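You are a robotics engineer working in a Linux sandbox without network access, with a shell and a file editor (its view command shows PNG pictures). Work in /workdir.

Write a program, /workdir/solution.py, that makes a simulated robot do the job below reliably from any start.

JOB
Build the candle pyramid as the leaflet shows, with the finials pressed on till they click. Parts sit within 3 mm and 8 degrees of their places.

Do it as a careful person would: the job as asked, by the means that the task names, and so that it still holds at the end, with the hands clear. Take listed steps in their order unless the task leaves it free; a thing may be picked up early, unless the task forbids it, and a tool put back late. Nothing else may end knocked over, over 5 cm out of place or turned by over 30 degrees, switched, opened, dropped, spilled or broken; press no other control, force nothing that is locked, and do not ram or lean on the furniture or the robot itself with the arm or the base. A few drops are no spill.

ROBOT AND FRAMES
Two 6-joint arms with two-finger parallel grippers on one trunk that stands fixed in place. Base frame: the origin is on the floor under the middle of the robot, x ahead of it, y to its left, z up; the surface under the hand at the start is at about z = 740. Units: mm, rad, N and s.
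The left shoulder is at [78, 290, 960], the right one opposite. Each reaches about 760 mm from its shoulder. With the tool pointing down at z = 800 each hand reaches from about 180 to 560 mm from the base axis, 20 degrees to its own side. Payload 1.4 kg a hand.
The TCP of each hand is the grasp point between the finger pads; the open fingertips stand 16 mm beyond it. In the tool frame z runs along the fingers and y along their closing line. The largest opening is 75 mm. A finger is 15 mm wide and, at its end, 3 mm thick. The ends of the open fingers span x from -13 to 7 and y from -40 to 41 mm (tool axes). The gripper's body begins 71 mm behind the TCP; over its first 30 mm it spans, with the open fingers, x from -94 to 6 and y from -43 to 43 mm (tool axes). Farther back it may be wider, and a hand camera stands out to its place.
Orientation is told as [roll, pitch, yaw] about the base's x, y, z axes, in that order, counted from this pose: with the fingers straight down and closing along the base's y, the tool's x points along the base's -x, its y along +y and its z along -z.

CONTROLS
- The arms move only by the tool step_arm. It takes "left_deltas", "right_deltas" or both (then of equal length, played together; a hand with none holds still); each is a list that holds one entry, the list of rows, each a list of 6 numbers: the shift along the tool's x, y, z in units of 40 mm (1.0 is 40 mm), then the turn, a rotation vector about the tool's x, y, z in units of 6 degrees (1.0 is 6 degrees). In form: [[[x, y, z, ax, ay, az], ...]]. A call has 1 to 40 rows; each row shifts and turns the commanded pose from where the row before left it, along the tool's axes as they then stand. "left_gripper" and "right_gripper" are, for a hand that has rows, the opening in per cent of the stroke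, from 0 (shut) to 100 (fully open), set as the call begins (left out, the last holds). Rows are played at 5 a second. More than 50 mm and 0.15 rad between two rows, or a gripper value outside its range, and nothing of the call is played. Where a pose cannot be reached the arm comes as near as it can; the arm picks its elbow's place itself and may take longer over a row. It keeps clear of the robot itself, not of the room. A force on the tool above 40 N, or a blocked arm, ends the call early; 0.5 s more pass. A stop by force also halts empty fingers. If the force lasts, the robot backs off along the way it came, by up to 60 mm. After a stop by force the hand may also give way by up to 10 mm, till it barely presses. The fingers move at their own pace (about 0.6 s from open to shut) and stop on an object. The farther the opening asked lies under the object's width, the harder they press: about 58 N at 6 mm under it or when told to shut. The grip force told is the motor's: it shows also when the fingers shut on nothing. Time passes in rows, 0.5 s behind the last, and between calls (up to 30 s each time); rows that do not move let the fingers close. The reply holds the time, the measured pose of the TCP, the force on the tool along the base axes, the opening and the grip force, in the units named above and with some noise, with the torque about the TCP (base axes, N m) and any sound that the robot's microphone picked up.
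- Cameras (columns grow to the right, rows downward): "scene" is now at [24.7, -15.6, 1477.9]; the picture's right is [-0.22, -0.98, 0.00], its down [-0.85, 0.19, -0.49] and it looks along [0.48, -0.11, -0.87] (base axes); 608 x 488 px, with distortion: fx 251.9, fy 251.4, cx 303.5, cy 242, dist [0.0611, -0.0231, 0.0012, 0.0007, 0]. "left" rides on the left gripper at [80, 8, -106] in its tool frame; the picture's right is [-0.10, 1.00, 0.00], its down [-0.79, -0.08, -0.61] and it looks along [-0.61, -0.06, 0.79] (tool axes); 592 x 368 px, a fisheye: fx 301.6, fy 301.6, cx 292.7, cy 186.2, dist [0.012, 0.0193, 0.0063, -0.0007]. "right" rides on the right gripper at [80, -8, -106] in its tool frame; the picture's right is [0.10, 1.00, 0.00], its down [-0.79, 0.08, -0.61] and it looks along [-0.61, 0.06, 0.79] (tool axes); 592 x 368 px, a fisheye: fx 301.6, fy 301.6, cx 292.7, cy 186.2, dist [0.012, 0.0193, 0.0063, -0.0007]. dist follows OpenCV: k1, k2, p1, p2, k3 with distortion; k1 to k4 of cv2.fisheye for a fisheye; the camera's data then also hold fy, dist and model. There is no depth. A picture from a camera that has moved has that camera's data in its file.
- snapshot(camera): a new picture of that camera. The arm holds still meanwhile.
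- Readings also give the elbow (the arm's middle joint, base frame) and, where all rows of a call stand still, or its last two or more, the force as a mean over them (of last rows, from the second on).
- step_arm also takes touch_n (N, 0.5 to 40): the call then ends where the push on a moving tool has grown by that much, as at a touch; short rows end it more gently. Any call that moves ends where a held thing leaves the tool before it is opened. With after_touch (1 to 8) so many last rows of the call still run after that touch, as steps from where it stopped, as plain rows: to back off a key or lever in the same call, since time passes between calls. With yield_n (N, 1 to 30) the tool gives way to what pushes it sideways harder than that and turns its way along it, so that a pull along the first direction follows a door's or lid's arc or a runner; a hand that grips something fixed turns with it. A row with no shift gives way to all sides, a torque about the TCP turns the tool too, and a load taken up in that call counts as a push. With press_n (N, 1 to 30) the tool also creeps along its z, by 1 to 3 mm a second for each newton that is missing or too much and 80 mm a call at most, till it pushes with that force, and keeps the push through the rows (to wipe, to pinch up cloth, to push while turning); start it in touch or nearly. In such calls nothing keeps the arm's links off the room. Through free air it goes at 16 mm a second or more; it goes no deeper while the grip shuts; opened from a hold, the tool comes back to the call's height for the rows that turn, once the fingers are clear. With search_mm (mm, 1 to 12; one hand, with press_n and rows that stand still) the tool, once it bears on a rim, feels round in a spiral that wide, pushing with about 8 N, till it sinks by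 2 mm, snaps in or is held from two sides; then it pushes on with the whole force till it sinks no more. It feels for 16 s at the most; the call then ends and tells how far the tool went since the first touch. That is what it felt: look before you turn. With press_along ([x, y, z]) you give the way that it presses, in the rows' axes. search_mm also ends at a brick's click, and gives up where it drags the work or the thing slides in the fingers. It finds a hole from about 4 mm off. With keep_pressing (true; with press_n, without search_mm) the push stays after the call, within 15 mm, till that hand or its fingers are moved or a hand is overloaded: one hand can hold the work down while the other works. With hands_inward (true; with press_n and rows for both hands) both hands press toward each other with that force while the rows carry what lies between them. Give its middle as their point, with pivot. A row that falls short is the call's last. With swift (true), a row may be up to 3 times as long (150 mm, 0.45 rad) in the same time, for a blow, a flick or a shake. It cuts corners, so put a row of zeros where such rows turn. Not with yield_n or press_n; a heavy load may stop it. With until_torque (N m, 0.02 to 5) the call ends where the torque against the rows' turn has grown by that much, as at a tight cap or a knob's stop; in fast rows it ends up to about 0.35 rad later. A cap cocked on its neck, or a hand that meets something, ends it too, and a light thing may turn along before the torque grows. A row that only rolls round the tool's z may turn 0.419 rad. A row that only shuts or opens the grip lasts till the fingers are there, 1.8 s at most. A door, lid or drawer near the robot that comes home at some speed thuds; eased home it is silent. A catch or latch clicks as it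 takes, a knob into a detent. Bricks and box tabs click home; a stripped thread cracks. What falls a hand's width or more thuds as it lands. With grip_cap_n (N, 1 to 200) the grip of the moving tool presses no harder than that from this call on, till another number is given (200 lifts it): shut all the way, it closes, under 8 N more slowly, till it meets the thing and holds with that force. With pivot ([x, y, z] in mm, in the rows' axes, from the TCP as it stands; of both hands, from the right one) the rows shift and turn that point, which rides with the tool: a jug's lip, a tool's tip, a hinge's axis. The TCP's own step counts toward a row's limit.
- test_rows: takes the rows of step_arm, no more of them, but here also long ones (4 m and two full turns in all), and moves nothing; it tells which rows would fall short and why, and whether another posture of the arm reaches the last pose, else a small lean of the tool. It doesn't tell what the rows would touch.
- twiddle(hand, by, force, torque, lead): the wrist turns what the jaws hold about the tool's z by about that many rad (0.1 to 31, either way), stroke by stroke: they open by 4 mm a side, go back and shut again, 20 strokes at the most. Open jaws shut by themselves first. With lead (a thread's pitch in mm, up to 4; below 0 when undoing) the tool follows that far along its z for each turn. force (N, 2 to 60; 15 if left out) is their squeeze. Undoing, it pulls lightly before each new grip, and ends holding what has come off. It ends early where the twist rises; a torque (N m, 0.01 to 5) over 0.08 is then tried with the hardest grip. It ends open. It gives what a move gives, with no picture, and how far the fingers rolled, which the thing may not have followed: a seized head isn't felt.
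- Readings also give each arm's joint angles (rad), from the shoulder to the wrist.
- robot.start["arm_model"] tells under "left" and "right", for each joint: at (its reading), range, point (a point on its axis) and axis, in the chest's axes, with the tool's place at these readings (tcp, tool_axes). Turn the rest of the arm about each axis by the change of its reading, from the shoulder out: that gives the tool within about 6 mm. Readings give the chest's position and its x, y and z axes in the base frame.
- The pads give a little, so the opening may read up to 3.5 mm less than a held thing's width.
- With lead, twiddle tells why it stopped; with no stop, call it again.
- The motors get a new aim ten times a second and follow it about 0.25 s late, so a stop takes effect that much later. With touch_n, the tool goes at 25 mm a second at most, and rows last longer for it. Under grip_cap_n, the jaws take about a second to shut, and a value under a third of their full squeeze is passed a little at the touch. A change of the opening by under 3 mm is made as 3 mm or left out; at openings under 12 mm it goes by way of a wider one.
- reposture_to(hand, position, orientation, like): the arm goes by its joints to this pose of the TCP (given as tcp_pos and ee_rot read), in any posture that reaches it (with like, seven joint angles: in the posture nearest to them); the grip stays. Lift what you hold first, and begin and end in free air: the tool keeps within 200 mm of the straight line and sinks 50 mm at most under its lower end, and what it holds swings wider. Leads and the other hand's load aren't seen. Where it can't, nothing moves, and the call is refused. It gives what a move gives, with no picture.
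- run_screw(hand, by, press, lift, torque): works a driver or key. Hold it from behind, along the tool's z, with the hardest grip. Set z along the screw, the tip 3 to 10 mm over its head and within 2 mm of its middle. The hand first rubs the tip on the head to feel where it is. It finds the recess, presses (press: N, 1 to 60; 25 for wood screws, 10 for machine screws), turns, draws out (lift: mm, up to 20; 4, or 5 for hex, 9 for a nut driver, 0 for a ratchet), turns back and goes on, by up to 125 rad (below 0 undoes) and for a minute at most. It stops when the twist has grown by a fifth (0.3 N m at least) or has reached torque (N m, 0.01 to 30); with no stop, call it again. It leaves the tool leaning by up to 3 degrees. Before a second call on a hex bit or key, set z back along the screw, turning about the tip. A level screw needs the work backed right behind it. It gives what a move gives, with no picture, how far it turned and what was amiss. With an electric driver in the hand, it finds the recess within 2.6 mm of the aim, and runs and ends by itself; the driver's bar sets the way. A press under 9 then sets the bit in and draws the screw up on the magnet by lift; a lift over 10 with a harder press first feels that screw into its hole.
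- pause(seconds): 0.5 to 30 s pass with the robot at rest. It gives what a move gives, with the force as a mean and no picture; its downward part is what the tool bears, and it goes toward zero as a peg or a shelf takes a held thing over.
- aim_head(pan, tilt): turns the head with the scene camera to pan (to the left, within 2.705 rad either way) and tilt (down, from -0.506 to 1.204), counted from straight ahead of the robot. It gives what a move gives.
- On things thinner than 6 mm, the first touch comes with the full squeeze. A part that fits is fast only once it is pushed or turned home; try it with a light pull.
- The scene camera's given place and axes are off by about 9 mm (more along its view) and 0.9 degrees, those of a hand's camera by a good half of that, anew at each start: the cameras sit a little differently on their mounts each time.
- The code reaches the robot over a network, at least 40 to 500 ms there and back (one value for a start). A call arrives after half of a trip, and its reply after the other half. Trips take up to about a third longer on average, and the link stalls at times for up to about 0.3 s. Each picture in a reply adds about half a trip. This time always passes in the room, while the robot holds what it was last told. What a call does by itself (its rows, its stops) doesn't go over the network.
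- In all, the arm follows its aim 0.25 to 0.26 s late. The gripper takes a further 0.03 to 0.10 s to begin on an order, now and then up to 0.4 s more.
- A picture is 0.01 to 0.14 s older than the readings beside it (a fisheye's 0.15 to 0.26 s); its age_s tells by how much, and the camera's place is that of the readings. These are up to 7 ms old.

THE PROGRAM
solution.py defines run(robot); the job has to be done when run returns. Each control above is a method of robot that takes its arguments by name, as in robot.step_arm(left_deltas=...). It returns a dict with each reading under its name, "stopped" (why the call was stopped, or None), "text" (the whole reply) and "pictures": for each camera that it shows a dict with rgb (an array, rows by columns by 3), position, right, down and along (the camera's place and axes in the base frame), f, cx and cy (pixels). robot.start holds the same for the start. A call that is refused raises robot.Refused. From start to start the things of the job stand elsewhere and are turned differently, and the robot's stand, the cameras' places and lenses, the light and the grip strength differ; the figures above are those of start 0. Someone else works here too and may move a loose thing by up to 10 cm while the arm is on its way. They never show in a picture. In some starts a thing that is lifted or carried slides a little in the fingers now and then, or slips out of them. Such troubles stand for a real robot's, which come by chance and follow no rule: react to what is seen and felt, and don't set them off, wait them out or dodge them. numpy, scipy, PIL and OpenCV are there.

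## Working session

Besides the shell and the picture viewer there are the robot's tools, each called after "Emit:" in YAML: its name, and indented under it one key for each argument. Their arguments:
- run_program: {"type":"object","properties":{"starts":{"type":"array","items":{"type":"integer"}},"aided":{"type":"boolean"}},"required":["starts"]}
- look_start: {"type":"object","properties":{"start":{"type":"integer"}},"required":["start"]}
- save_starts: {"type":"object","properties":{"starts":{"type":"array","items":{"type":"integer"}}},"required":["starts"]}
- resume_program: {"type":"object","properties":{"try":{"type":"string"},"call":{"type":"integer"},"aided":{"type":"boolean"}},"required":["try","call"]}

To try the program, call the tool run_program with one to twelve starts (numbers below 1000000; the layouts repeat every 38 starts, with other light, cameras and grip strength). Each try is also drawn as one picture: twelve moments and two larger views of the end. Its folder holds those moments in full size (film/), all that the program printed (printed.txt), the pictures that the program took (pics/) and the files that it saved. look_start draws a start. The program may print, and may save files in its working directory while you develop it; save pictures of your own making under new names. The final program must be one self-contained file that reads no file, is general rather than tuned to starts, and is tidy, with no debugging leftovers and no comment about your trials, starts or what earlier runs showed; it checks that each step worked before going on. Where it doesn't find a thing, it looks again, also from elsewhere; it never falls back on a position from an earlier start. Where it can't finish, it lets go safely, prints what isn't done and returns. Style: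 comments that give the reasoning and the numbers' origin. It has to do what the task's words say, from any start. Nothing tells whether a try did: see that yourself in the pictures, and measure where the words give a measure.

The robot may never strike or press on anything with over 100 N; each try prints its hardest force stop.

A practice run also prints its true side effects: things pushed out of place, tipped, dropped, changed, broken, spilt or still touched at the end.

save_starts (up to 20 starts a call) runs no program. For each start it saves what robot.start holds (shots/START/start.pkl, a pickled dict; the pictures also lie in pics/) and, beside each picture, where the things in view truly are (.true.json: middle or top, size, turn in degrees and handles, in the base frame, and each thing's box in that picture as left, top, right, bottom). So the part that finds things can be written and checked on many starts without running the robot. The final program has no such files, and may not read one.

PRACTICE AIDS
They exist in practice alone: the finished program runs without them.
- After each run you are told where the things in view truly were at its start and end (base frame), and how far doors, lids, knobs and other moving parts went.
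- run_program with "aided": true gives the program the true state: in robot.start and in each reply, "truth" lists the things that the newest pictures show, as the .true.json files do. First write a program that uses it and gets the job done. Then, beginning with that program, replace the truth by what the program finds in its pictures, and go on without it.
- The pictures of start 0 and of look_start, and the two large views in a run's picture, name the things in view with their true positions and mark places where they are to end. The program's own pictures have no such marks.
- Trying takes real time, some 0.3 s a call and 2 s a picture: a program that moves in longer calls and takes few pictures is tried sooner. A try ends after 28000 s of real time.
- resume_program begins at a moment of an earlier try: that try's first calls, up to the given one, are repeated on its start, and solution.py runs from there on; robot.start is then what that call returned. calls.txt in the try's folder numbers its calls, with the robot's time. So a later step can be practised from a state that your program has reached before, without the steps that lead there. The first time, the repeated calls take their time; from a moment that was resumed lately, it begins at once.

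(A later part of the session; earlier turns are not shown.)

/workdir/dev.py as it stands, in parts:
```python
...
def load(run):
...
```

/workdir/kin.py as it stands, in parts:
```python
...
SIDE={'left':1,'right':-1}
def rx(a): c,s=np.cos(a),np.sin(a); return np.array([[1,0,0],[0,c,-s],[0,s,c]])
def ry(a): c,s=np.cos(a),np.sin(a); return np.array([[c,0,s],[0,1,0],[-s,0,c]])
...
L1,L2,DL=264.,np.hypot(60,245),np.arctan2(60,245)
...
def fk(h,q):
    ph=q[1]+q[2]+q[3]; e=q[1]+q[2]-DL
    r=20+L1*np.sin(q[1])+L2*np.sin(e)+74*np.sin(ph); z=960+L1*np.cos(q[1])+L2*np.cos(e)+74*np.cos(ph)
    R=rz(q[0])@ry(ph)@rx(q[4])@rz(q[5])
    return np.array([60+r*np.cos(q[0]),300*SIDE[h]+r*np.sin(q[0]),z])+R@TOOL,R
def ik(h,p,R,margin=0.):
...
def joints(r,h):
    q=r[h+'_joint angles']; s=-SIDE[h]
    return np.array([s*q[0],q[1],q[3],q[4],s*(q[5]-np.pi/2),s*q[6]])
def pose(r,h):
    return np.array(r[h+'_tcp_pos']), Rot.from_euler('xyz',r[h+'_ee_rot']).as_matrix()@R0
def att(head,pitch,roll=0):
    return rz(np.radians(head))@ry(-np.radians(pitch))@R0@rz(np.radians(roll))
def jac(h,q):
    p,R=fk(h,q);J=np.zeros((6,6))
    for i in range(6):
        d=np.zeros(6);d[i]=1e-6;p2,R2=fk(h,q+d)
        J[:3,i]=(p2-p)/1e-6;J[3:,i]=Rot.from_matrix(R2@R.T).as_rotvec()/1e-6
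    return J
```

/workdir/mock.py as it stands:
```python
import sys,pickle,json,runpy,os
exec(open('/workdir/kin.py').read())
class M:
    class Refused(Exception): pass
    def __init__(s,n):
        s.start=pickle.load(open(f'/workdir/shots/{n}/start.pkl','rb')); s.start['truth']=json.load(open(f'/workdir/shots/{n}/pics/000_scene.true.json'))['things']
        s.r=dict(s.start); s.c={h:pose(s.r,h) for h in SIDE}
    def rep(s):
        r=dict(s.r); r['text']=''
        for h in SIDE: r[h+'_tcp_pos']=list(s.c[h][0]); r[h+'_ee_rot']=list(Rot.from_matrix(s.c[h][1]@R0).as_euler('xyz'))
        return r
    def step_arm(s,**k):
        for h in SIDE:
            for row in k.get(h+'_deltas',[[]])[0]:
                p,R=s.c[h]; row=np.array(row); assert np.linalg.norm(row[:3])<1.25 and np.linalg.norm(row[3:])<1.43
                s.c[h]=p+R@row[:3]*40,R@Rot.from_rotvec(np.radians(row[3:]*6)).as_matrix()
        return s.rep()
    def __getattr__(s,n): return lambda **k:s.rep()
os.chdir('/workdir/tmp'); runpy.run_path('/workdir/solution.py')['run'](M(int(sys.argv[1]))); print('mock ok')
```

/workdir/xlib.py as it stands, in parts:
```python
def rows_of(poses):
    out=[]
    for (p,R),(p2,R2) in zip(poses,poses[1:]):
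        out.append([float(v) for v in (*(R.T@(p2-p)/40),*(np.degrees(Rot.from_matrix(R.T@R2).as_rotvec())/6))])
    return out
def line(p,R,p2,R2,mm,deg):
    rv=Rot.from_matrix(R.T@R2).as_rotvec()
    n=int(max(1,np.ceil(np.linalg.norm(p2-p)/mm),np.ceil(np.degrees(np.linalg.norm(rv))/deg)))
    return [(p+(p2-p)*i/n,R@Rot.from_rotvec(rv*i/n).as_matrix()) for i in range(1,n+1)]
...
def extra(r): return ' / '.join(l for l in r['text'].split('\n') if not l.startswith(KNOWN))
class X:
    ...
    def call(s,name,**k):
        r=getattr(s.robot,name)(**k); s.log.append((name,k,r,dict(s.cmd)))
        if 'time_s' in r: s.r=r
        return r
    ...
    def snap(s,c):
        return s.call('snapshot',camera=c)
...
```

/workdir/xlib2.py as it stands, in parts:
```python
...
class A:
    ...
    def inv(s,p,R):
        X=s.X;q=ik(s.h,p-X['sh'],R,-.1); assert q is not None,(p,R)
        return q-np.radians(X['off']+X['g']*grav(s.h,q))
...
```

View /workdir/tmp/a.png

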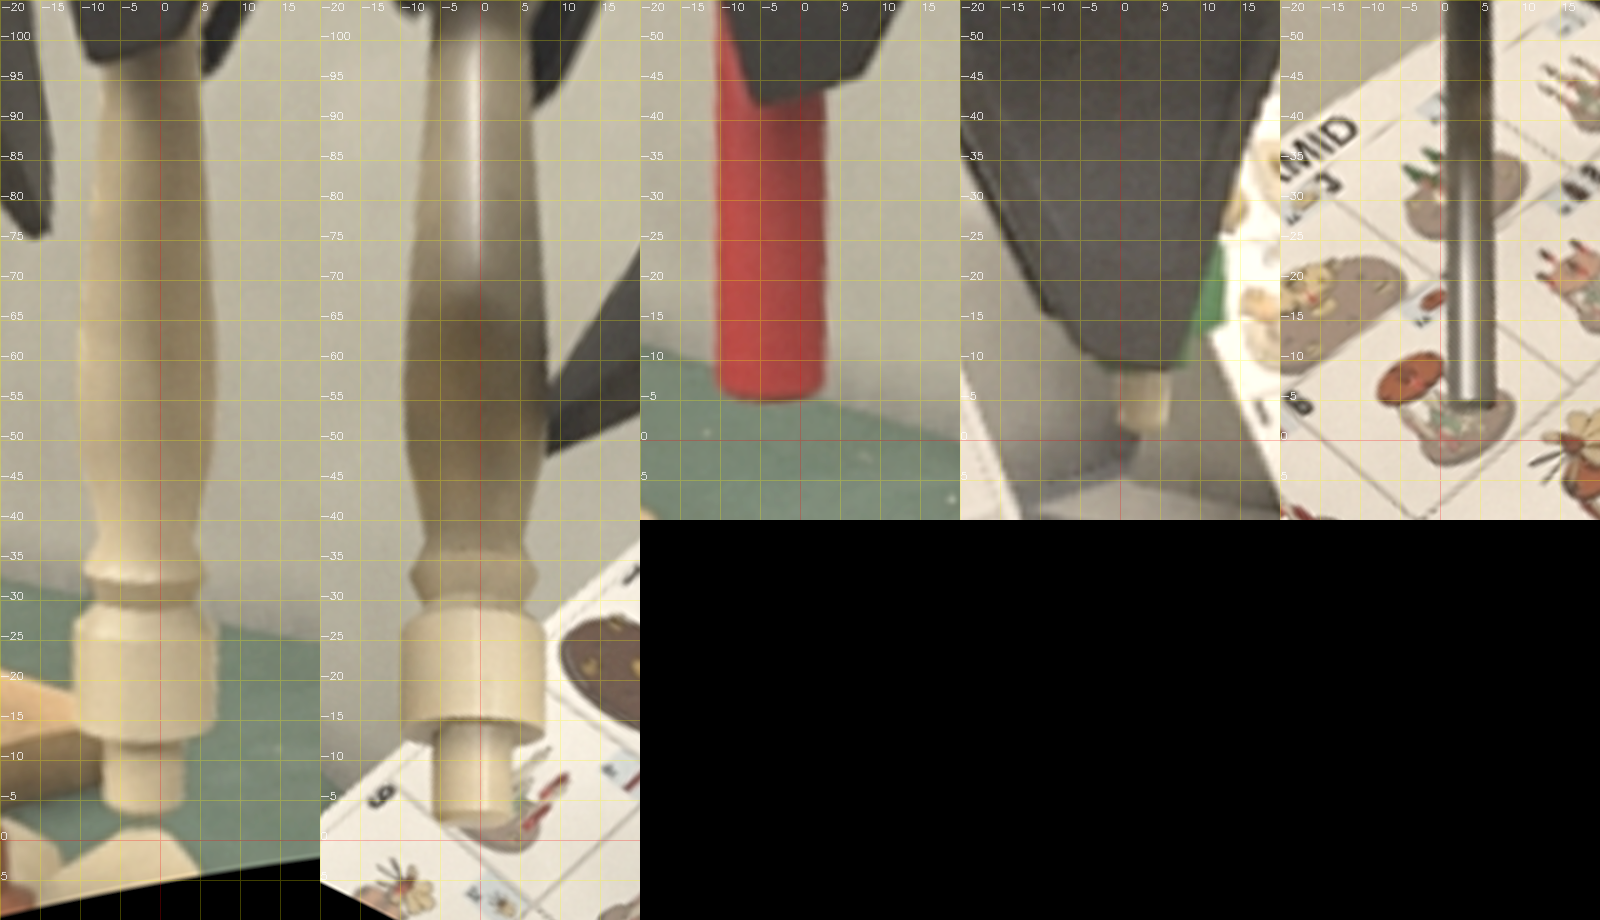

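```bash
cd /workdir && cat > a6.py <<'E'
from dev import *
log,cs=load('012_start10')
for h in SIDE:
    D=[];T=[];I=[]
    for i,(n,k,r,cmd) in enumerate(log):
        if 'time_s' not in r: continue
        q=ik(h,*pose(r,h),-.2); qc=ik(h,*cmd[h],-.2)
        t=jac(h,q).T@np.r_[np.array(r[h+'_wrist_force'])/1000,r[h+'_ft_torque']]
        D.append(qc-q);T.append(t);I.append((i,n[:4],int(h+'_deltas' in k or k.get('hand')==h)))
    D=np.array(D);T=np.array(T)
    for j in range(6):
        a=np.polyfit(D[:,j],T[:,j],1); print(h,j,a,(T[:,j]-np.polyval(a,D[:,j])).std(),T[:,j].std())
    if h=='right':
        for i,d,t in list(zip(I,D,T))[:60]:
            if i[2] or i[1]=='paus': print(i,(d*1000).round(0),(-t/[80,80,80,10,10,10]*1000).round(0))
print(log[4][2]['text'])
E
python3 a6.py
```

```text
left 0 [-43.13   0.12] 0.42059898957500874 0.508209078736616
left 1 [0.67 0.25] 1.3664305702991033 1.3664901353541974
left 2 [-103.19   -0.13] 1.1392747027384746 2.237790132063966
left 3 [26.33  0.25] 1.33681074975553 1.5594199147921195
left 4 [-8.02  0.01] 0.20297479235893198 0.24785774608596103
left 5 [-4.96 -0.  ] 0.09405738613369174 0.11777285746203434
right 0 [-49.39  -0.16] 0.45471678475373306 0.5763529643852626
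right 1 [17.47  0.49] 1.5585128068712186 1.5967658504124183
right 2 [-121.93    0.15] 1.0802006569033422 2.7358834503209324
right 3 [46.68  0.68] 1.4202212498094102 1.9428344372455022
right 4 [-11.3    0.03] 0.21967407561862753 0.3013036561325996
right 5 [-4.27 -0.01] 0.08983121151199594 0.10529122383371559
(3, 'step', 1) [ -7. -22.  19. -36.  14. -33.] [ -6.  14.  37. 175.  39. -15.]
(4, 'repo', 1) [ -8. -21.  18. -23.  15. -15.] [ -3.  13.  37. 186.  27. -12.]
(6, 'step', 1) [-1.  5. -0.  9. -5. -2.] [ -0.   0.  -4. -22.   2.  -3.]
(7, 'step', 1) [ -5.  18.  14. -42.  -4.  -3.] [ 0. 11.  7. -8. -3.  3.]
(8, 'paus', 0) [ -4.  18.  14. -21.  -3.  -3.] [ 0. 13.  9. -3. -3.  5.]
(10, 'step', 1) [ -3.  32.   8. -36.  -3.  -2.] [ -3.  24.  13. -10.  16.  -2.]
(11, 'paus', 0) [ -3.  32.   8. -36.  -3.  -2.] [ 0. 29. 22. 28.  5. -1.]
(13, 'step', 1) [-3. 13. -6. -6. -1. -4.] [-2.  3.  2. -3.  9. -6.]
(14, 'step', 1) [ -2. -30. -18.  21.   1.  -2.] [  2. -21. -14.  -5.  -5.   0.]
(15, 'step', 1) [ -2. -22. -27.  42.  -0.  -1.] [ -1. -17. -15.   3.   4.   2.]
(16, 'step', 1) [  5.  28. -33.  28. -15. -14.] [   6.  -34.  -60. -422.  -26.  -12.]
(17, 'repo', 1) [  5.  25. -23.  17. -15. -12.] [  -0.  -40.  -61. -406.   -4.  -15.]
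(18, 'paus', 0) [  5.  25. -23.  18. -15. -12.] [   0.  -37.  -61. -415.   -5.  -16.]
(21, 'paus', 0) [  5.  25. -23.  18. -15. -12.] [   1.  -36.  -60. -416.   -6.  -16.]
(23, 'step', 1) [ -8. -31.  15. -48. -42. -30.] [ 15.   0.  34. 197. -67.  18.]
(24, 'repo', 1) [ -7. -32.  16. -31. -22. -11.] [ 10.  -6.  19. 132. -63.  14.]
(25, 'paus', 0) [ -7. -31.  15. -31. -22. -11.] [ 13.  -0.  25. 151. -60.  16.]
(27, 'step', 1) [  7.  32. -37.  43.  33.  27.] [   7.  -39.  -59. -385.  -16.   12.]
(30, 'step', 1) [ -6. -23.   9. -31.  18.  17.] [ -8.  10.  36. 189.  37.   2.]
(31, 'repo', 1) [ -7. -24.  10. -19.  16.  15.] [ -7.   1.  23. 153.  35.   2.]
(32, 'step', 1) [ -2.  17.  13. -42.  -1.  -4.] [ 1. 14. 14. 21. -3. -8.]
(33, 'step', 1) [ -2.  28.  16. -40.  -1.  -6.] [ -2.  30.  20.  18.  21. -11.]
(34, 'step', 1) [ -0.   8.   2. -12. -12.  -2.] [  2.   6.   0. -24.  -9.   1.]
(36, 'step', 1) [  3. -24. -20.  34. -12.   1.] [  3. -14. -15. -12. -21.   1.]
(37, 'step', 1) [  5.  14. -13.  25.   4.  10.] [   1.  -26.  -51. -270.   -7.   14.]
(38, 'repo', 1) [  4.  17. -14.  21.   2.   9.] [   6.   -7.  -18. -107.  -21.   10.]
(40, 'step', 1) [-2.  3. -8. 10. -5. -6.] [ -3.   2.   4.  24.   9. -10.]
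(41, 'step', 1) [ -6.  20.  13. -36.  -3. -11.] [ 3. 15. 10. -1. -8. -7.]
(42, 'paus', 0) [ -6.  21.  11. -17.  -4. -11.] [-1. 19. 13. 10.  3. -9.]
(44, 'step', 1) [ -8.  25.   9. -21.  -4. -12.] [-2. 20. 16. 30.  2. -8.]
(45, 'paus', 0) [ -8.  26.   7. -12.  -5. -12.] [-5. 21. 17. 37. 19. -8.]
(47, 'step', 1) [ -8.   5.  -5.  10.  -4. -10.] [ -7.  -2. -11. -55.  19. -16.]
(48, 'step', 1) [ -7. -37. -15.  19.  -5. -10.] [ -9. -22. -14.  -4.  28.  -9.]
(49, 'step', 1) [ -2.   4. -22.  42.  -2.  -4.] [   2.  -23.  -33. -137.   -5.   -1.]
(50, 'step', 1) [ -6.  24. -21.  31. -19. -21.] [  -5.  -36.  -59. -395.   11.  -23.]
(51, 'repo', 1) [ -5.  25. -22.  19. -15. -15.] [  -4.  -34.  -57. -395.    6.  -20.]
(52, 'paus', 0) [ -5.  25. -22.  19. -15. -15.] [  -6.  -33.  -60. -421.   12.  -20.]
(55, 'paus', 0) [  1.  25. -20.  12. -18. -17.] [   7.  -28.  -50. -344.   -3.  -18.]
(57, 'step', 1) [ -9. -32.  21. -48. -39. -29.] [ 10.   3.  33. 184. -48.  12.]
(58, 'repo', 1) [-10. -34.  23. -30. -21. -16.] [ 12.  13.  45. 224. -49.  17.]
(59, 'paus', 0) [-10. -33.  23. -30. -21. -16.] [  9.  12.  44. 222. -35.  17.]
(61, 'step', 1) [ 21.  35. -25.  50.  21.  21.] [  20.  -27.  -51. -370.  -22.    0.]
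(62, 'repo', 1) [ 20.  33. -21.  37.  12.   4.] [  16.  -25.  -52. -387.  -14.    2.]
(65, 'step', 1) [ 11. -33.  22. -37.  21.  19.] [  4.  18.  43. 242. -10.  12.]
(66, 'repo', 1) [ 11. -32.  17. -21.  19.  14.] [  2.  14.  48. 301.  -0.  13.]
(67, 'step', 1) [ -1.  20.  14. -40.   1.  -8.] [ 1. 22. 15. 11. -4. -4.]
(68, 'step', 1) [ -4.  23.  15. -26.  -1. -10.] [-2. 19. 13. 14.  5. -9.]
(69, 'step', 1) [-3.  2.  1.  1. -1. -9.] [-2. -0. -1. -4. 13. -9.]
(71, 'step', 1) [  2.  -1. -22.  37.   1.  -2.] [  -0.  -20.  -29. -124.    6.    3.]
(72, 'step', 1) [ -3.  35. -39.  33. -15. -12.] [   5.  -34.  -59. -379.  -10.   -6.]
(73, 'repo', 1) [ -2.  33. -34.  30. -16. -13.] [  -3.  -32.  -59. -385.    8.  -11.]
time_s: 6.0
left_tcp_pos: [321.6, 191.7, 1037.0]
left_ee_rot: [-0.084, -0.749, -0.262]
left_wrist_force: [3.9, -1.0, 5.0]
left_ft_torque: [0.05, 0.2, 0.15]
left_opening: 74.9
left_finger_force: 0.1
left_joint angles: [0.375, -0.461, 0.0, 2.089, 0.759, 1.566, 0.082]
left_elbow: [-31.1, 335.9, 1197.1]
right_tcp_pos: [364.7, -200.9, 971.1]
right_ee_rot: [-0.023, -0.311, 0.29]
right_wrist_force: [7.1, 3.3, 4.2]
right_ft_torque: [0.09, 0.2, -0.03]
right_opening: 40.0
right_finger_force: 0.0
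right_joint angles: [0.328, 0.065, 0.0, 1.787, 0.981, 1.606, 0.037]
right_elbow: [94.9, -288.2, 1222.7]
chest position: [0.1, -0.1, 959.9]
chest axes: [[1.0, 0.0, 0.0], [0.0, 1.0, 0.0], [0.0, 0.0, 1.0]]
head pan, tilt: [-0.003, 1.115]
```

```bash
cd /workdir && cat > a6.py <<'E'
from dev import *
log,cs=load('012_start10')
for h in SIDE:
    A=[];F=[];I=[];D=[]
    for i,(n,k,r,cmd) in enumerate(log):
        if 'time_s' not in r or not(h+'_deltas' in k or k.get('hand')==h): continue
        q=ik(h,*pose(r,h),-.2); qc=ik(h,*cmd[h],-.2); J=jac(h,q);J[:3]/=1000
        A.append(-np.linalg.inv(J.T)[:3]*(qc-q));F.append(r[h+'_wrist_force']);I.append((i,n[:4]));D.append(qc-q)
    A=np.array(A);F=np.array(F)
    k=np.linalg.lstsq(A.reshape(-1,6),F.ravel())[0]; print(k,(A@k-F).std(0),F.std(0))
    m=np.array([i[1]=='repo' for i in I]); k=np.linalg.lstsq(A[m].reshape(-1,6),F[m].ravel())[0]; print(k,(A@k-F)[m].std(0),F[m].std(0))
for i,a,f,d in list(zip(I,A,F,D))[:24]: print(i,a@k,f,(d*1000).round())
E
python3 a6.py
```

```text
[36.   42.48 23.25 12.97 -0.76  8.38] [2.07 1.67 1.85] [6.04 4.82 5.63]
[44.57 51.03 23.05  7.66  1.15  9.32] [1.86 1.44 1.91] [7.66 6.06 4.58]
[43.39 38.88 22.87 10.93 -1.72  8.77] [2.34 1.6  2.02] [6.82 5.44 5.41]
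[45.17 43.95 29.37  1.04 -2.33  2.67] [1.81 1.29 1.87] [8.65 7.06 5.  ]
(3, 'step') [5.15 3.25 2.1 ] [6.3 3.7 4.5] [ -7. -22.  19. -36.  14. -33.]
(4, 'repo') [4.94 3.08 1.93] [7.1 3.3 4.2] [ -8. -21.  18. -23.  15. -15.]
(6, 'step') [-0.84 -0.11 -0.02] [-1.2 -0.2 -0.2] [-1.  5. -0.  9. -5. -2.]
(7, 'step') [-0.8   0.51  2.84] [ 0.1 -0.1  3.4] [ -5.  18.  14. -42.  -4.  -3.]
(10, 'step') [-2.61 -0.5   4.81] [-0.4  0.5  7.3] [ -3.  32.   8. -36.  -3.  -2.]
(13, 'step') [-2.25 -0.36  1.64] [-0.1  0.5  1. ] [-3. 13. -6. -6. -1. -4.]
(14, 'step') [ 1.42  0.81 -4.46] [ 0.2 -0.3 -6. ] [ -2. -30. -18.  21.   1.  -2.]
(15, 'step') [ 0.28  0.39 -3.39] [ 0.2  0.1 -5. ] [ -2. -22. -27.  42.  -0.  -1.]
(16, 'step') [-13.79 -14.35  -9.91] [-11.6 -12.5  -7.4] [  5.  28. -33.  28. -15. -14.]
(17, 'repo') [-10.62 -11.18  -7.4 ] [-11.8 -11.3  -8.4] [  5.  25. -23.  17. -15. -12.]
(23, 'step') [6.09 4.   0.75] [9.3 5.7 1.2] [ -8. -31.  15. -48. -42. -30.]
(24, 'repo') [6.39 3.95 0.76] [ 6.7  4.4 -0.4] [ -7. -32.  16. -31. -22. -11.]
(27, 'step') [-15.22 -16.15 -11.08] [ -9.9 -11.9  -8.2] [  7.  32. -37.  43.  33.  27.]
(30, 'step') [4.43 2.4  1.04] [7.  3.9 3.6] [ -6. -23.   9. -31.  18.  17.]
(31, 'repo') [4.72 2.56 1.13] [6.  3.5 1.1] [ -7. -24.  10. -19.  16.  15.]
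(32, 'step') [-0.55  0.08  2.81] [1.  0.5 3.7] [ -2.  17.  13. -42.  -1.  -4.]
(33, 'step') [-1.31 -0.09  4.53] [0.2 0.8 8.1] [ -2.  28.  16. -40.  -1.  -6.]
(34, 'step') [-0.67 -0.24  1.22] [-0.8 -0.6  2.6] [ -0.   8.   2. -12. -12.  -2.]
(36, 'step') [ 1.63  0.04 -2.53] [-0.4 -0.8 -4.3] [  3. -24. -20.  34. -12.   1.]
(37, 'step') [-2.47 -4.27 -1.76] [-6.5 -8.8 -5.9] [  5.  14. -13.  25.   4.  10.]
(38, 'repo') [-2.97 -4.74 -1.94] [-1.8 -4.4 -1.7] [  4.  17. -14.  21.   2.   9.]
(40, 'step') [-1.42 -1.33 -1.01] [-0.1  1.2  0.4] [-2.  3. -8. 10. -5. -6.]
(41, 'step') [-1.04 -0.09  2.32] [ 0.5 -0.1  3.5] [ -6.  20.  13. -36.  -3. -11.]
(44, 'step') [-1.88 -0.91  2.89] [0.5 1.4 3.9] [ -8.  25.   9. -21.  -4. -12.]
```

```bash
cd /workdir && cat > a6.py <<'E'
from dev import *
for run,a,b in(('008_start10',0,75),):
  log,cs=load(run); h='right'; print(len(log)); q0=None
  for i,(n,k,r,cmd) in list(enumerate(log))[a:b]:
    if 'time_s' not in r: continue
    q=ik(h,*pose(r,h),-.2); qc=ik(h,*cmd[h],-.2)
    if q0 is not None: print(i,n[:4],r['time_s'],((qc-qc0)*1000).round().astype(int),((q-q0)*1000).round().astype(int),((qc-q)*1000).round().astype(int))
    q0=q;qc0=qc
E
python3 a6.py; sed -n '/^def main/,$p' runs/008_start10/solution.py
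```

```text
93
1 step 2.0 [0 0 0 0 0 0] [ 1  1 -1  0  0 -1] [-1 -1  1  0  0  1]
2 step 4.0 [  80  299 -294 -340    7 -519] [  71  271 -260 -315    3 -488] [  9  28 -33 -25   4 -30]
3 step 5.5 [  8  24  22 -32  19  15] [  6  27 -11 -33   2 -32] [ 10  24   0 -24  21  17]
4 step 7.0 [ 7 -3 -8 12  2  7] [ 13   1 -15   5   6  10] [  5  20   6 -18  17  14]
5 step 8.4 [-4  8 -7 -1 -1 -4] [-4  0  1 -3  2 -2] [  5  28  -2 -16  14  13]
6 step 9.9 [-1  6 -1 -5  0 -1] [-4  1 -4 -7 -6 -5] [  9  33   2 -14  20  17]
7 step 11.4 [ -5 -11   6   5  -2  -5] [-5  1 -9 14 -3 -1] [  8  21  16 -23  21  14]
8 step 12.9 [ 9  0  3 -3  3  9] [ 9 -1  7 -8  0  6] [  9  23  12 -19  24  16]
9 step 14.4 [ -4  -3  13 -10  -1  -3] [-4  0  5 -2  2 -4] [  9  19  19 -27  20  17]
10 step 15.9 [  3   0 -10  10   1   3] [ 3  1 -4 10  0  0] [  9  18  14 -27  21  19]
11 step 17.6 [ -5   4 -11   8  -2  -4] [-6 -2 -2 -3 -1 -5] [ 10  24   5 -17  21  19]
12 paus 20.3 [0 0 0 0 0 0] [ 0  1 -2  2  0  0] [ 11  22   7 -18  21  19]
13 step 22.0 [ 0  9 -9  0  0  0] [  0   0 -10   0   0   4] [ 11  31   8 -18  21  16]
14 step 23.7 [  0  -7  20 -13   0   0] [  0   5  18 -12   1  -2] [ 11  19  10 -18  20  18]
15 step 25.4 [ 1  2 -6  4  0  1] [ 1  1 -1  0  1  2] [ 11  21   5 -14  20  16]
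16 step 27.1 [  4   0 -10  10   1   4] [  4   0 -11  16   1   4] [ 10  21   6 -19  20  15]
17 step 28.8 [ -2  -5  18 -13  -1  -1] [ 1 -2 15 -9  2  1] [  8  17   9 -23  17  13]
18 step 30.6 [-3  1 -2  1 -1 -3] [-6  0 -3 -4 -4 -6] [ 11  18   9 -18  20  16]
19 step 32.3 [-2  3 -8  5 -1 -2] [ -1   0 -10   6   0  -1] [ 10  21  11 -18  19  15]
20 step 34.0 [ 9 -5  5  0  3  8] [11  0  5 -3  4  4] [  8  16  11 -16  18  19]
21 step 35.7 [ -1   3   6 -10   0  -1] [ 0  0  2 -4  2  2] [  7  19  15 -21  16  16]
22 paus 38.4 [0 0 0 0 0 0] [ 1  0 -1  0  1  1] [  6  19  16 -21  14  15]
23 step 40.4 [-6 -7  5  2 -2 -5] [-9  0  7  2 -5 -4] [  9  12  15 -21  18  14]
24 step 42.5 [-2  8 -6 -1 -1 -2] [ -2   0 -10   1  -1  -7] [ 10  19  18 -23  18  20]
25 step 44.6 [ 2 -6  9 -3  1  2] [ 0 -1 16 -6 -4  5] [ 12  14  11 -20  22  17]
26 step 46.7 [  0   3 -14  11   0   0] [  1  -2 -14  11   2  -1] [ 11  19  11 -20  20  18]
27 step 48.8 [ 7  2  1 -3  2  6] [ 9  1 -4  1  2  6] [  8  20  16 -24  20  18]
28 step 50.9 [-2 -5  0  6 -1 -2] [-4 -1  2  0 -1 -3] [ 11  15  14 -18  21  20]
29 step 53.0 [ 0  9 -8 -1  0  0] [  1   3 -14   6  -1   3] [ 10  21  21 -26  22  17]
30 step 55.1 [-2 -4 -1  5 -1 -2] [-3  0 -2  5  2 -1] [ 10  17  22 -25  20  16]
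31 step 57.1 [-4  6 -6  0 -1 -4] [-5 -1  1 -8 -5 -8] [ 11  24  15 -18  23  20]
32 paus 59.8 [0 0 0 0 0 0] [ 2 -1  2 -3  5  2] [  9  25  13 -15  18  19]
33 step 62.8 [ 3 -6  9 -3  1  3] [5 2 3 5 0 2] [  7  17  18 -23  19  19]
34 step 65.7 [ 2  1 -1  0  1  2] [-1 -1 -2 -3 -3  1] [ 10  19  20 -21  23  20]
35 step 68.6 [-7  0 -1  0 -2 -7] [-5  2  2  2 -1 -2] [  8  18  17 -23  21  15]
36 step 71.5 [ 6 10 -5 -5  2  6] [ 4 10  0  0 -1  0] [ 10  18  11 -27  24  21]
37 step 74.5 [  0  -2 -12  14   0   0] [  4  -1 -10   6   5   3] [  6  18   8 -19  19  18]
38 step 77.4 [  4 -10  18  -7   1   4] [ 2 -5  4  1 -4  4] [  8  12  22 -27  25  17]
39 step 80.3 [-7  5  3 -8 -2 -7] [-7 -2  2 -6 -3 -9] [  8  19  24 -29  25  20]
40 step 83.2 [ 3  5 -8  4  1  3] [ 5  1 -2 -2  2  3] [  5  23  17 -24  24  19]
41 step 86.0 [ -2 -10   5   4  -1  -2] [ 0 -2  0  4  1  4] [  4  15  23 -24  23  13]
42 paus 88.8 [0 0 0 0 0 0] [0 0 0 0 0 0] [  4  15  23 -24  23  13]
43 step 90.2 [ 5 -4 11 -7  2  4] [ 1 -6  8  2 -4 -2] [  8  17  25 -33  28  20]
44 step 91.7 [ 0  0  9 -9  0  0] [  7  -3  18 -15   5   3] [  1  20  17 -27  23  17]
45 step 93.2 [ -5   7 -26  19  -2  -5] [ -9  -1 -37  25  -8  -7] [  4  28  27 -34  29  19]
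46 step 94.7 [  6  -5  23 -17   2   6] [  6   0  19 -16   5   4] [  4  22  31 -35  26  20]
47 step 96.2 [ -4  -1 -12  13  -1  -4] [-3 -9 -4 13 -3 -3] [  3  30  22 -34  27  19]
48 step 97.7 [ -2   2   9 -10  -1  -2] [ -4   6   3 -11   1  -2] [  4  26  28 -34  25  18]
49 step 99.2 [-2  4 -5  1 -1 -2] [ 1  2  0 -1  1 -5] [  2  28  22 -32  23  21]
50 step 100.6 [ 6 -5  1  4  2  5] [ 5  2 -1  5  0  9] [  2  21  24 -33  26  18]
51 step 102.3 [-3  7 -8  0 -1 -3] [ -4   3 -10   1   0  -4] [  3  25  27 -34  24  19]
52 paus 105.0 [0 0 0 0 0 0] [ 0  4 -3  3  2  0] [  3  21  30 -36  23  19]
53 step 106.7 [ 4 -3  0  4  1  4] [  4  -3  19 -16  -1   6] [  3  21  10 -17  25  17]
54 step 108.4 [-6  3 -3  0 -2 -6] [-12  -1  -7   8  -6 -11] [  9  25  14 -24  29  23]
55 step 110.1 [ 5  1  6 -6  2  5] [ 8  2  2 -4  5  7] [  7  24  17 -27  26  21]
56 step 111.8 [ 1 -2  5 -3  0  1] [ 5 -1  6 -6  3  5] [  3  23  16 -24  24  17]
57 step 113.5 [ -6   0 -12  12  -2  -5] [ -6  -1 -23  19  -1  -9] [  3  24  26 -31  23  20]
58 step 115.1 [  4 -12  31 -19   1   4] [  7 -12  35 -22   4   8] [  0  24  22 -28  20  16]
59 step 116.8 [ -4   8 -22  15  -1  -4] [-11   4 -13  15 -10 -10] [  7  28  13 -29  29  22]
60 step 118.5 [-3  2 -6  4 -1 -2] [  1   0 -10   2   6   1] [  3  30  16 -27  22  19]
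61 step 120.2 [  7  -9  22 -13   2   6] [  7  -2  15 -13   4   9] [  2  23  23 -27  20  16]
62 paus 122.9 [0 0 0 0 0 0] [ 0  0  0 -4  2  2] [  1  23  23 -23  18  14]
63 step 125.0 [  2  13 -26  13   1   2] [ -2  14 -33  24  -2   0] [  5  22  30 -34  21  15]
64 step 127.3 [ -4 -11  16  -5  -1  -4] [ -2 -13  19  -9  -2  -6] [  3  24  27 -30  22  18]
65 step 129.4 [ -1  11 -10  -1   0  -1] [-4 10 -6 -2 -1  1] [  5  25  23 -29  22  16]
66 step 131.5 [-2  0  3 -3 -1 -2] [ 0  1 -2  2  1  0] [  4  24  28 -34  21  14]
67 step 133.8 [  4   4 -14  10   1   4] [ 4  2 -7 -1  2  0] [  4  25  21 -23  20  18]
68 step 135.9 [ 0  2 -5  3  0  0] [ 2  0  1  4 -1  6] [  2  28  16 -24  21  12]
69 step 138.0 [ -4  -9  24 -15  -1  -4] [ -3  -6  20 -16   0  -7] [  1  25  19 -23  20  15]
70 step 140.2 [ 4  3 -5  2  1  4] [ 3  0  3 -3  4  8] [  2  28  12 -19  18  11]
71 step 142.5 [ 3 -2 -3  5  1  3] [ 3 -2 -7  5  0  5] [  1  28  16 -18  18   9]
72 paus 145.1 [0 0 0 0 0 0] [ 1  6 -4  5  2  1] [  1  22  20 -23  17   9]
73 step 148.1 [-6 -5  9 -4 -2 -6] [-6 -7 14 -5 -4 -9] [  1  23  15 -22  18  12]
74 step 151.0 [ 0 -2 -3  6  0  0] [-2 -6 -8  7 -4 -3] [  2  27  20 -24  22  14]
def main(x):
    go,snap,goj=x.go,x.snap,x.goj
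    goj('left',[300,420,1000],(20,20))
    h='right'; x.quiet=True
    band=np.array([10,24,14,24,20,17])/1000; rng=np.random.default_rng(0)
    for P,e in(([430,-10,920],(35,20)),([560,40,930],(30,45))):
      goj(h,P,e,grip=30)
      q0=ik(h,*x.cmd[h]); J=jac(h,q0); dz=np.linalg.solve(J,[0,0,-1,0,0,0]); print('dz',dz*1000)
      sg=np.sign(dz); sg[[0,4,5]]=[1,1,1]
      def test(name,path):
        E=[]
        for k in range(9):
            q=q0+np.linalg.solve(J,np.r_[rng.uniform(-2,2,3),0,0,0])
            r=x.play(h,[fk(h,q+d) for d in path]); E.append(ik(h,*pose(r,h),-.2)-q)
        r=x.call('pause',seconds=2); cr=ik(h,*pose(r,h),-.2)-q-E[-1]
        E=np.array(E[1:]); print(name,'mean',E.mean(0)*1000,'sd',E.std(0)*1000,'xyz sd',(E@J[:3].T).std(0),'creep',J[:3]@cr)
      f=sg*band
      for A in(.008,.02):
        for n in(1,2,4,8):
          test(f'A{A} n{n}',[-f-sg*A,-f-sg*A,f*.8-sg*A]+[f-sg*A*(1-(i+1)/n) for i in range(n)])
      for n in(8,16,30):
        test(f'dither{n}',[f*(-1)**i*(1.5-1.0*i/n) for i in range(n)]+[f*0])
        test(f'dither2.5 {n}',[f*(-1)**i*(2.5-2.0*i/n) for i in range(n)]+[f*0])
      test(f'dither slow',[f*(-1)**(i//2)*(1.5-1.0*i/24) for i in range(24)]+[f*0])
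```

```bash
cd /workdir && cat > a6.py <<'E'
from dev import *
np.set_printoptions(precision=4)
log,cs=load('008_start10'); h='left'
R=[r for n,k,r,c in log[5:] if 'time_s' in r]
for k in('_tcp_pos','_ee_rot','_joint angles','_elbow'): 
    a=np.array([r[h+k] for r in R]); print(k,a.std(0),np.diff(a,axis=0).std(0))
h='right'
print(np.array([joints(r,h)-ik(h,*pose(r,h),-.2) for r in R]).std(0))
for i in(51,52,71,72): r=log[i][2];print(r[h+'_tcp_pos'],r[h+'_ee_rot'],r[h+'_joint angles'])
E
python3 a6.py; sed -n 3,6p runs/008_start10/calls.txt | cut -c1-400
```

```text
_tcp_pos [0.0497 0.     0.    ] [0.0107 0.     0.    ]
_ee_rot [0.    0.001 0.   ] [0.     0.0002 0.    ]
_joint angles [0.     0.     0.     0.0005 0.0005 0.     0.    ] [0.     0.     0.     0.0001 0.0001 0.     0.    ]
_elbow [0. 0. 0.] [0. 0. 0.]
[0.0006 0.001  0.0016 0.0014 0.0009 0.0008]
[429.4, -6.0, 923.0] [0.004, -0.353, 0.62] [0.672, 0.644, 0.0, 1.197, 0.949, 1.585, 0.049]
[429.5, -6.3, 921.8] [0.002, -0.349, 0.62] [0.672, 0.646, 0.0, 1.197, 0.949, 1.587, 0.051]
[428.5, -3.9, 922.6] [0.002, -0.36, 0.611] [0.679, 0.639, 0.0, 1.206, 0.937, 1.593, 0.063]
[428.3, -4.1, 921.1] [0.0, -0.354, 0.611] [0.679, 0.644, 0.0, 1.206, 0.939, 1.593, 0.063]
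3 5.5 s step_arm
4 7.0 s step_arm
5 8.4 s step_arm
6 9.9 s step_arm
```

```bash
cd /workdir && cat > a6.py <<'E'
from dev import *
log,cs=load('008_start10'); h='right'
def replay(mode):
    p,R=pose(log[0][2],h); out=[]; last=log[0][2]
    for n,k,r,cmd in log:
        rows=np.array(k.get(h+'_deltas',[[]])[0])
        if len(rows):
            if isinstance(mode,int): rows=rows.round(mode)
            if mode=='measaxes':
                Rm=pose(last,h)[1]
                for w in rows:
                    d=Rot.from_rotvec(np.radians(w[3:]*6)).as_matrix(); p=p+Rm@w[:3]*40; R=Rm@d@Rm.T@R; Rm=Rm@d
            else:
              for w in rows:
                d=Rot.from_rotvec(np.radians(w[3:]*6)).as_matrix()
                if mode=='euler': d=Rot.from_euler('xyz',np.radians(w[3:]*6)).as_matrix()
                if mode=='after': R=R@d;p=p+R@w[:3]*40
                else: p=p+R@w[:3]*40;R=R@d
        out.append(ik(h,p,R,-.2)-joints(r,h)); last=r
    return np.array(out)*1000
for m in(9,3,2,'measaxes','after','euler'):
    o=replay(m); print(m,o[5:80].std(0),o[5:15].mean(0),o[70:80].mean(0))
o=replay(9); print(o[:80].round().astype(int).T)
E
python3 a6.py
```

```text
9 [3.58 4.36 7.47 6.12 3.1  3.02] [  9.19  24.26   9.19 -19.33  19.88  16.48] [  1.58  25.44  12.99 -18.7   20.41  11.95]
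3 [3.1  4.5  7.17 5.85 3.22 3.03] [  9.13  24.72   8.54 -19.01  19.65  16.24] [  2.78  26.43  12.34 -17.5   20.27  11.03]
2 [ 9.73 13.36 43.74 31.7   9.22 10.37] [11.81 30.   -4.36 -8.57 20.44 23.87] [ 18.96  -4.75 106.48 -83.03  28.71  30.43]
measaxes [3.56 4.43 7.45 6.14 3.1  3.02] [  9.87  22.94  11.25 -19.46  19.14  16.74] [  2.33  24.38  15.   -19.04  19.69  12.28]
after [119.36 106.83 214.43 103.42  37.71 111.15] [ 12.17 -21.29  66.63 -31.09  20.86  19.3 ] [-342.3  -340.82  698.62 -332.29  -92.56 -313.08]
euler [ 4.18 11.53 15.3  17.19  8.82 28.05] [  4.52  27.03   3.61 -13.48  -1.34   4.56] [ -5.27  55.54 -42.01  40.24 -28.23 -80.13]
[[  1  -1   9  11   6   6   9   8   9   9  10  10  10  10  10  11   9   8  12  10   7   7   7   8  10  12  12   7  10  10  11  11   9   7   9   9  11   6   8   8   6
    4   4   9   2   3   4   3   5   3   1   3   3   2   8   7   3   2  -1   6   4   1   1   5   2   7   5   3   2   1   2   1   1   0   2   3   3   5   2  -2]
 [ -1  -1  27  23  20  27  33  23  23  20  20  23  23  30  20  22  22  17  18  21  16  19  19  12  20  14  19  19  16  21  16  22  22  16  18  18  20  19  13  18  23
   14  14  16  19  27  21  29  26  26  21  24  22  19  23  24  24  24  22  28  30  23  23  21  25  26  22  25  27  24  26  26  21  21  26  29  26  25  27  26]
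 [  1   1 -31  -1   5  -2   2  15  13  19  12   7   7  10  11   5   4  10   8  10  10  14  14  13  17  10  12  15  15  20  22  16  16  16  21  14   9  10  20  26  18
   23  23  27  16  28  31  25  27  24  23  28  28  12  16  16  16  28  26  10  16  24  24  31  26  23  30  22  14  19  13  19  19  18  21   5  12   9   7   8]
 [ -1  -1 -27 -23 -15 -15 -14 -23 -20 -25 -25 -17 -17 -19 -18 -14 -18 -23 -17 -17 -17 -21 -19 -20 -22 -20 -19 -22 -19 -24 -26 -17 -17 -22 -21 -20 -25 -20 -26 -31 -25
  -23 -23 -34 -26 -35 -35 -36 -33 -34 -32 -35 -35 -17 -24 -25 -25 -32 -32 -27 -27 -27 -24 -34 -28 -27 -36 -22 -23 -24 -20 -20 -22 -24 -25 -15 -18 -17 -14 -13]
 [  0   0   3  22  18  13  20  20  23  18  21  21  21  21  19  22  19  17  19  20  18  16  14  17  19  22  19  19  19  21  20  22  19  18  23  21  25  18  24  24  25
   22  22  28  23  28  26  27  24  23  23  24  22  24  29  26  23  22  20  28  23  20  18  21  22  24  22  20  22  21  18  18  18  19  22  22  24  24  22  18]
 [  1   1 -32  16  15  12  18  14  15  16  18  19  19  16  17  17  14  15  16  17  18  15  15  14  21  17  17  18  18  17  17  20  20  19  19  14  21  17  18  19  20
   13  13  21  17  17  20  19  19  21  17  19  17  16  21  20  17  20  15  22  18  17  15  15  18  17  14  18  12  14  11  10  10  11  15  10  14  16  16   9]]
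```

```bash
cd /workdir && sed -n '/^def main/,$p' runs/009_start10/solution.py; cat > a6.py <<'E'
from dev import *
log,cs=load('009_start10'); h='right'
P=np.array([pose(r,h)[0]-cmd[h][0] for n,k,r,cmd in log[2:]]); np.set_printoptions(precision=1,linewidth=200)
for i in range(0,min(len(P),96),24): print(P[i:i+24].T)
E
python3 a6.py
```

```text
def main(x):
    go,snap,goj=x.go,x.snap,x.goj
    h='right'
    band=np.array([10,24,14,24,20,17])/1000; rng=np.random.default_rng(0)
    goj(h,[430,-110,940],(35,20),grip=30)
    q0=ik(h,*x.cmd[h]); J=jac(h,q0); dz=np.linalg.solve(J,[0,0,-1,0,0,0]); print('dz',dz*1000)
    sg=np.array([1,1,1,-1,1,1]); f=sg*band; x.quiet=True
    def repo():
        p,R=x.cmd[h]; t=x.r['time_s']
        r=x.call('reposture_to',hand=h,position=[float(v) for v in p],orientation=[float(v) for v in Rot.from_matrix(R@R0).as_euler('xyz')],like=x.r[h+'_joint angles'])
        print('repo',(ik(h,*pose(r,h))-q0)*1000,r['time_s']-t,extra(r))
    A=.012;n=2
    path=[-f-sg*A,-f-sg*A,f*.8-sg*A]+[f-sg*A*(1-(i+1)/n) for i in range(n)]
    for k in range(24):
        r=x.play(h,[fk(h,q0+d) for d in path]); print((ik(h,*pose(r,h))-q0)*1000,r[h+'_tcp_pos'])
        if k>=15: repo()
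    for d in(.004,.004,.0014,.0014,.0014,.0004,.0004,.0004,.0004):
        r=x.call('step_arm',right_deltas=[[[0,d,0,0,0,0]]*20]); print(d,r[h+'_tcp_pos'])
[[-1.8 -0.6 -2.1 -1.6 -2.5 -0.9  0.3 -0.9 -0.7 -1.5  0.2  0.4  0.8  0.1  0.6  1.4  0.9  0.2  0.2 -1.4 -1.1 -1.1 -0.5 -0.5]
 [-3.7 -2.4 -1.9 -2.4 -1.6 -1.2 -1.1 -2.2 -1.  -3.1 -2.2 -1.6 -2.3 -2.5 -1.  -1.9 -1.8 -1.8 -1.6 -1.6 -1.4 -0.9 -0.6 -2.2]
 [10.7 10.5 10.3 10.8  8.2 10.7 10.1 11.4 10.6  8.8 12.  11.  10.1 10.6 11.9 12.5 11.6 12.4 11.4 11.1 11.2 11.2 11.4 11.1]]
[[-0.3 -1.2 -1.2 -0.8 -0.7 -0.7 -0.6 -0.4 -0.1 -1.5 -4.3 -4.8 -6.  -7.2 -7.2 -7.2 -7.2 -7.2]
 [-2.1 -2.6 -2.6 -1.8 -1.9 -1.9 -1.9 -0.9 -0.9  1.6  5.6  7.1  8.7  9.4  9.4  9.4  9.4  9.4]
 [11.1 10.3 10.3 12.2 12.2 12.4 12.4 12.  11.8 11.8 11.1 11.  10.7  9.7  9.7  9.7  9.7  9.7]]
```

```bash
cd /workdir && cat > xlib2.py <<'E'
def grav(h,q):
    ph=q[1]+q[2]+q[3]; e=q[1]+q[2]-DL
    R=ry(ph)@rx(q[4]); g=R@[0,0,80]
    r4=74*np.sin(ph)+g[0]; r3=r4+L2*np.sin(e); r2=r3+L1*np.sin(q[1])
    t5=np.cross(g,[0,0,-1])@ry(ph)[:,0]
    return np.array([0,(r2-350)/400,(r3-250)/250,r4/150,t5/80,0])
BAND=np.array([10,23,14,24,20,17])/1000
def qread(r,h):
    q=joints(r,h); p,R=pose(r,h); p0,Ra=fk(h,q); w=np.array([10]*3+[1000]*3)
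    return q+np.linalg.lstsq(np.r_[jac(h,q)*w[:,None],np.eye(6)*1600],np.r_[np.r_[p-p0,Rot.from_matrix(R@Ra.T).as_rotvec()]*w,np.zeros(6)])[0]
class A:
    def __init__(s,x,h,cal):
        s.x=x;s.h=h;s.X=cal[h]; s.des=qread(x.r,h); s.c=s.des.copy(); s.s=np.zeros(6); s.quiet=False
    def q(s): return qread(s.x.r,s.h)
    def true(s,q=None):
        if q is None: q=s.q()+np.radians(s.X['bl'])*s.s
        X=s.X;p,R=fk(s.h,q+np.radians(X['off']+X['g']*grav(s.h,q))); return p+X['sh'],R
    def inv(s,p,R):
        X=s.X;q=ik(s.h,p-X['sh'],R,-.1); assert q is not None,(p,R)
        return q-np.radians(X['off']+X['g']*grav(s.h,q))
    def follow(s,qs,gain=.6,grip=None,**k):
        P=[fk(s.h,s.c)]; bl=np.radians(s.X['bl'])
        for i,q in enumerate(qs):
            d=q-s.des; f=np.clip(d/.001,-1,1)
            if i==0 and f.any(): P+=line(*P[-1],*fk(s.h,s.des+.8*BAND*f-bl*s.s),45,8)
            s.s=np.clip(s.s+d/.003,-1,1); s.des=q; s.c=q+BAND*f-bl*s.s
            P+=line(*P[-1],*fk(s.h,s.c),45,8)
        rw=rows_of(P)+[[0]*6]*2
        if grip is not None: k[s.h+'_gripper']=grip/.75
        for i in range(0,len(rw),40): r=s.x.call('step_arm',**{s.h+'_deltas':[rw[i:i+40]]},**k)
        e=s.q()+bl*s.s-s.des; s.rep(r,e)
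        s.des=s.des+gain*e; s.c=s.c+gain*e
        return r
    def rep(s,r,e=None):
        if e is None: e=s.q()-s.des
        if not s.quiet: print(len(s.x.log)-1,r['time_s'],s.h[0],s.true()[0].round(1),'err',(s.true()[0]-s.true(s.des)[0]).round(1),(e*1000).round().astype(int),r[s.h+'_wrist_force'],r[s.h+'_opening'],r['stopped'] or '',extra(r))
    def lin(s,p,R=None,mm=12,**k):
        p0,Ra=s.true(s.des)
        if R is None: R=s.R
        s.R=R
        return s.follow([s.inv(*a) for a in line(p0,Ra,np.array(p,float),R,mm,5)],**k)
    def jnt(s,p,R,**k):
        s.R=R; q=s.inv(np.array(p,float),R); n=int(max(np.abs(q-s.des).max()/.1,np.linalg.norm(s.true(s.des)[0]-p)/25))+1
        return s.follow([s.des+(q-s.des)*(i+1)/n for i in range(n)],**k)
    def grip(s,mm,**k): return s.follow([s.des]*2,grip=mm,gain=0,**k)
    def raw(s,rows,**k):
        r=s.x.call('step_arm',**{s.h+'_deltas':[rows]},**k); s.rep(r); return r
    def reset(s): s.des=s.q(); s.c=s.des.copy()
def mount(h):
    s=SIDE[h]; U,_,V=np.linalg.svd(np.array([[-.0975*s,-.7878,-.6081],[.9952,-.0772*s,-.0596*s],[0,-.611,.7916]])); return np.array([80,8.*s,-106]),U@V
def where(x,cam,name,P):
    T=[t for t in x.snap(cam)['truth'] if name in t['name']]; t=min(T,key=lambda t:np.hypot(t['centre'][0]-P[0],t['centre'][1]-P[1])); print('   truth',name,t['centre'],t['tilt'],t['yaw'],t['foot_top_z']); return np.array(t['centre'][:2]+t['foot_top_z'][:1])
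Z=np.array([0,0,1.])
E
cat > exp.py <<'E'
def main(x):
    cal=pickle.load(open('/workdir/tmp/cal_start10.pkl','rb')); snap=x.snap
    L,R=A(x,'left',cal),A(x,'right',cal)
    R.jnt([430,-150,940],att(35,20)); R.quiet=True
    for ax in(1,0):
      for d,n in((12,1),(.3,10),(.6,10),(1.2,10)):
        o=[]
        for k in range(n):
            p=R.true()[0]; w=[0]*6; w[ax]=d/40*(2.5 if d>5 and ax==0 else 1); R.raw([w,[0]*6,[0]*6]); o.append(R.R.T@(R.true()[0]-p))
        print(ax,d,'\n',np.array(o).T)
    R.quiet=False; R.reset(); R.jnt([330,-250,1000],att(20,30))
    def pick(name,a,P,head,pitch,op):
        Rr=att(head,pitch); a.jnt([P[0],P[1],970],Rr,grip=op)
        F=where(x,a.h,name,P); P=np.r_[F[:2],P[2]]
        a.lin([P[0],P[1],960]); a.lin(P+45*Z,mm=20);a.lin(P+10*Z,mm=8); a.lin(P,mm=5); a.grip(0); a.lin(P+30*Z,mm=6)
        off=where(x,a.h,name,P)-a.true()[0]; print('off',off); a.lin([P[0],P[1],980],mm=20); return Rr.T@off
    off=pick('pillar',L,[312,133,865],0,15,36)
    H=np.array([445-41,51,759.]); Rr=att(-30,15); o=Rr@off
    L.lin([330,100,985]);L.jnt(H-o+70*Z,Rr); L.lin(H-o+30*Z)
    for dx in([0,0,0],[1.5,0,0],[2.5,0,0],[3.5,0,0],[0,1.5,0],[0,2.5,0],[0,-1.5,0],[0,-2.5,0],[-1.5,0,0],[-2.5,0,0]):
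        print('try',dx); T=H-o+dx; L.quiet=True
        L.lin(T+16*Z,mm=5);L.lin(T+10*Z,mm=3);L.lin(T+4*Z,mm=3); L.quiet=False;print('   tip',L.true()[0]+L.true()[1]@off-H); L.lin(T-10*Z,mm=2,gain=0); print('   tip',L.true()[0]+L.true()[1]@off-H); where(x,'left','pillar',H); L.quiet=True; L.lin(T+24*Z,mm=6)
    for dx in([3,0,0],[0,-3.5,0]):
        print('search',dx); T=H-o+dx;L.quiet=False
        L.lin(T+16*Z,mm=5);L.lin(T+10*Z,mm=3);L.lin(T+3*Z,mm=3); print('   tip',L.true()[0]+L.true()[1]@off-H)
        L.raw([[0]*6]*3,press_n=8,search_mm=6,press_along=[float(v) for v in -Rr[2]]); print('   tip',L.true()[0]+L.true()[1]@off-H); where(x,'left','pillar',H)
        L.reset(); L.lin(T+30*Z,mm=6,gain=1);L.lin(T+36*Z,mm=6,gain=1)
E
cat kin.py xlib.py xlib2.py exp.py > solution.py; sed -i 's/        return r$/        for h in SIDE: q=ik(h,*s.c[h],-.3); t=-SIDE[h]; r[h+"_joint angles"]=[t*q[0],q[1],0,q[2],q[3],t*q[4]+np.pi\/2,t*q[5]]\n        return r/' mock.py; python3 mock.py 10 | tail -3
```

```text
150 0.0 l [403.4  50.5 943.6] err [-1.3  3.  -5.8] [ 10  23 -14  24  20  17] [0.1, 1.0, 0.3] 74.9  
151 0.0 l [407.8  40.7 974.3] err [ 3.1 -6.9 19. ] [-22 -47   2 -29 -44 -33] [0.1, 1.0, 0.3] 74.9  
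mock ok
```

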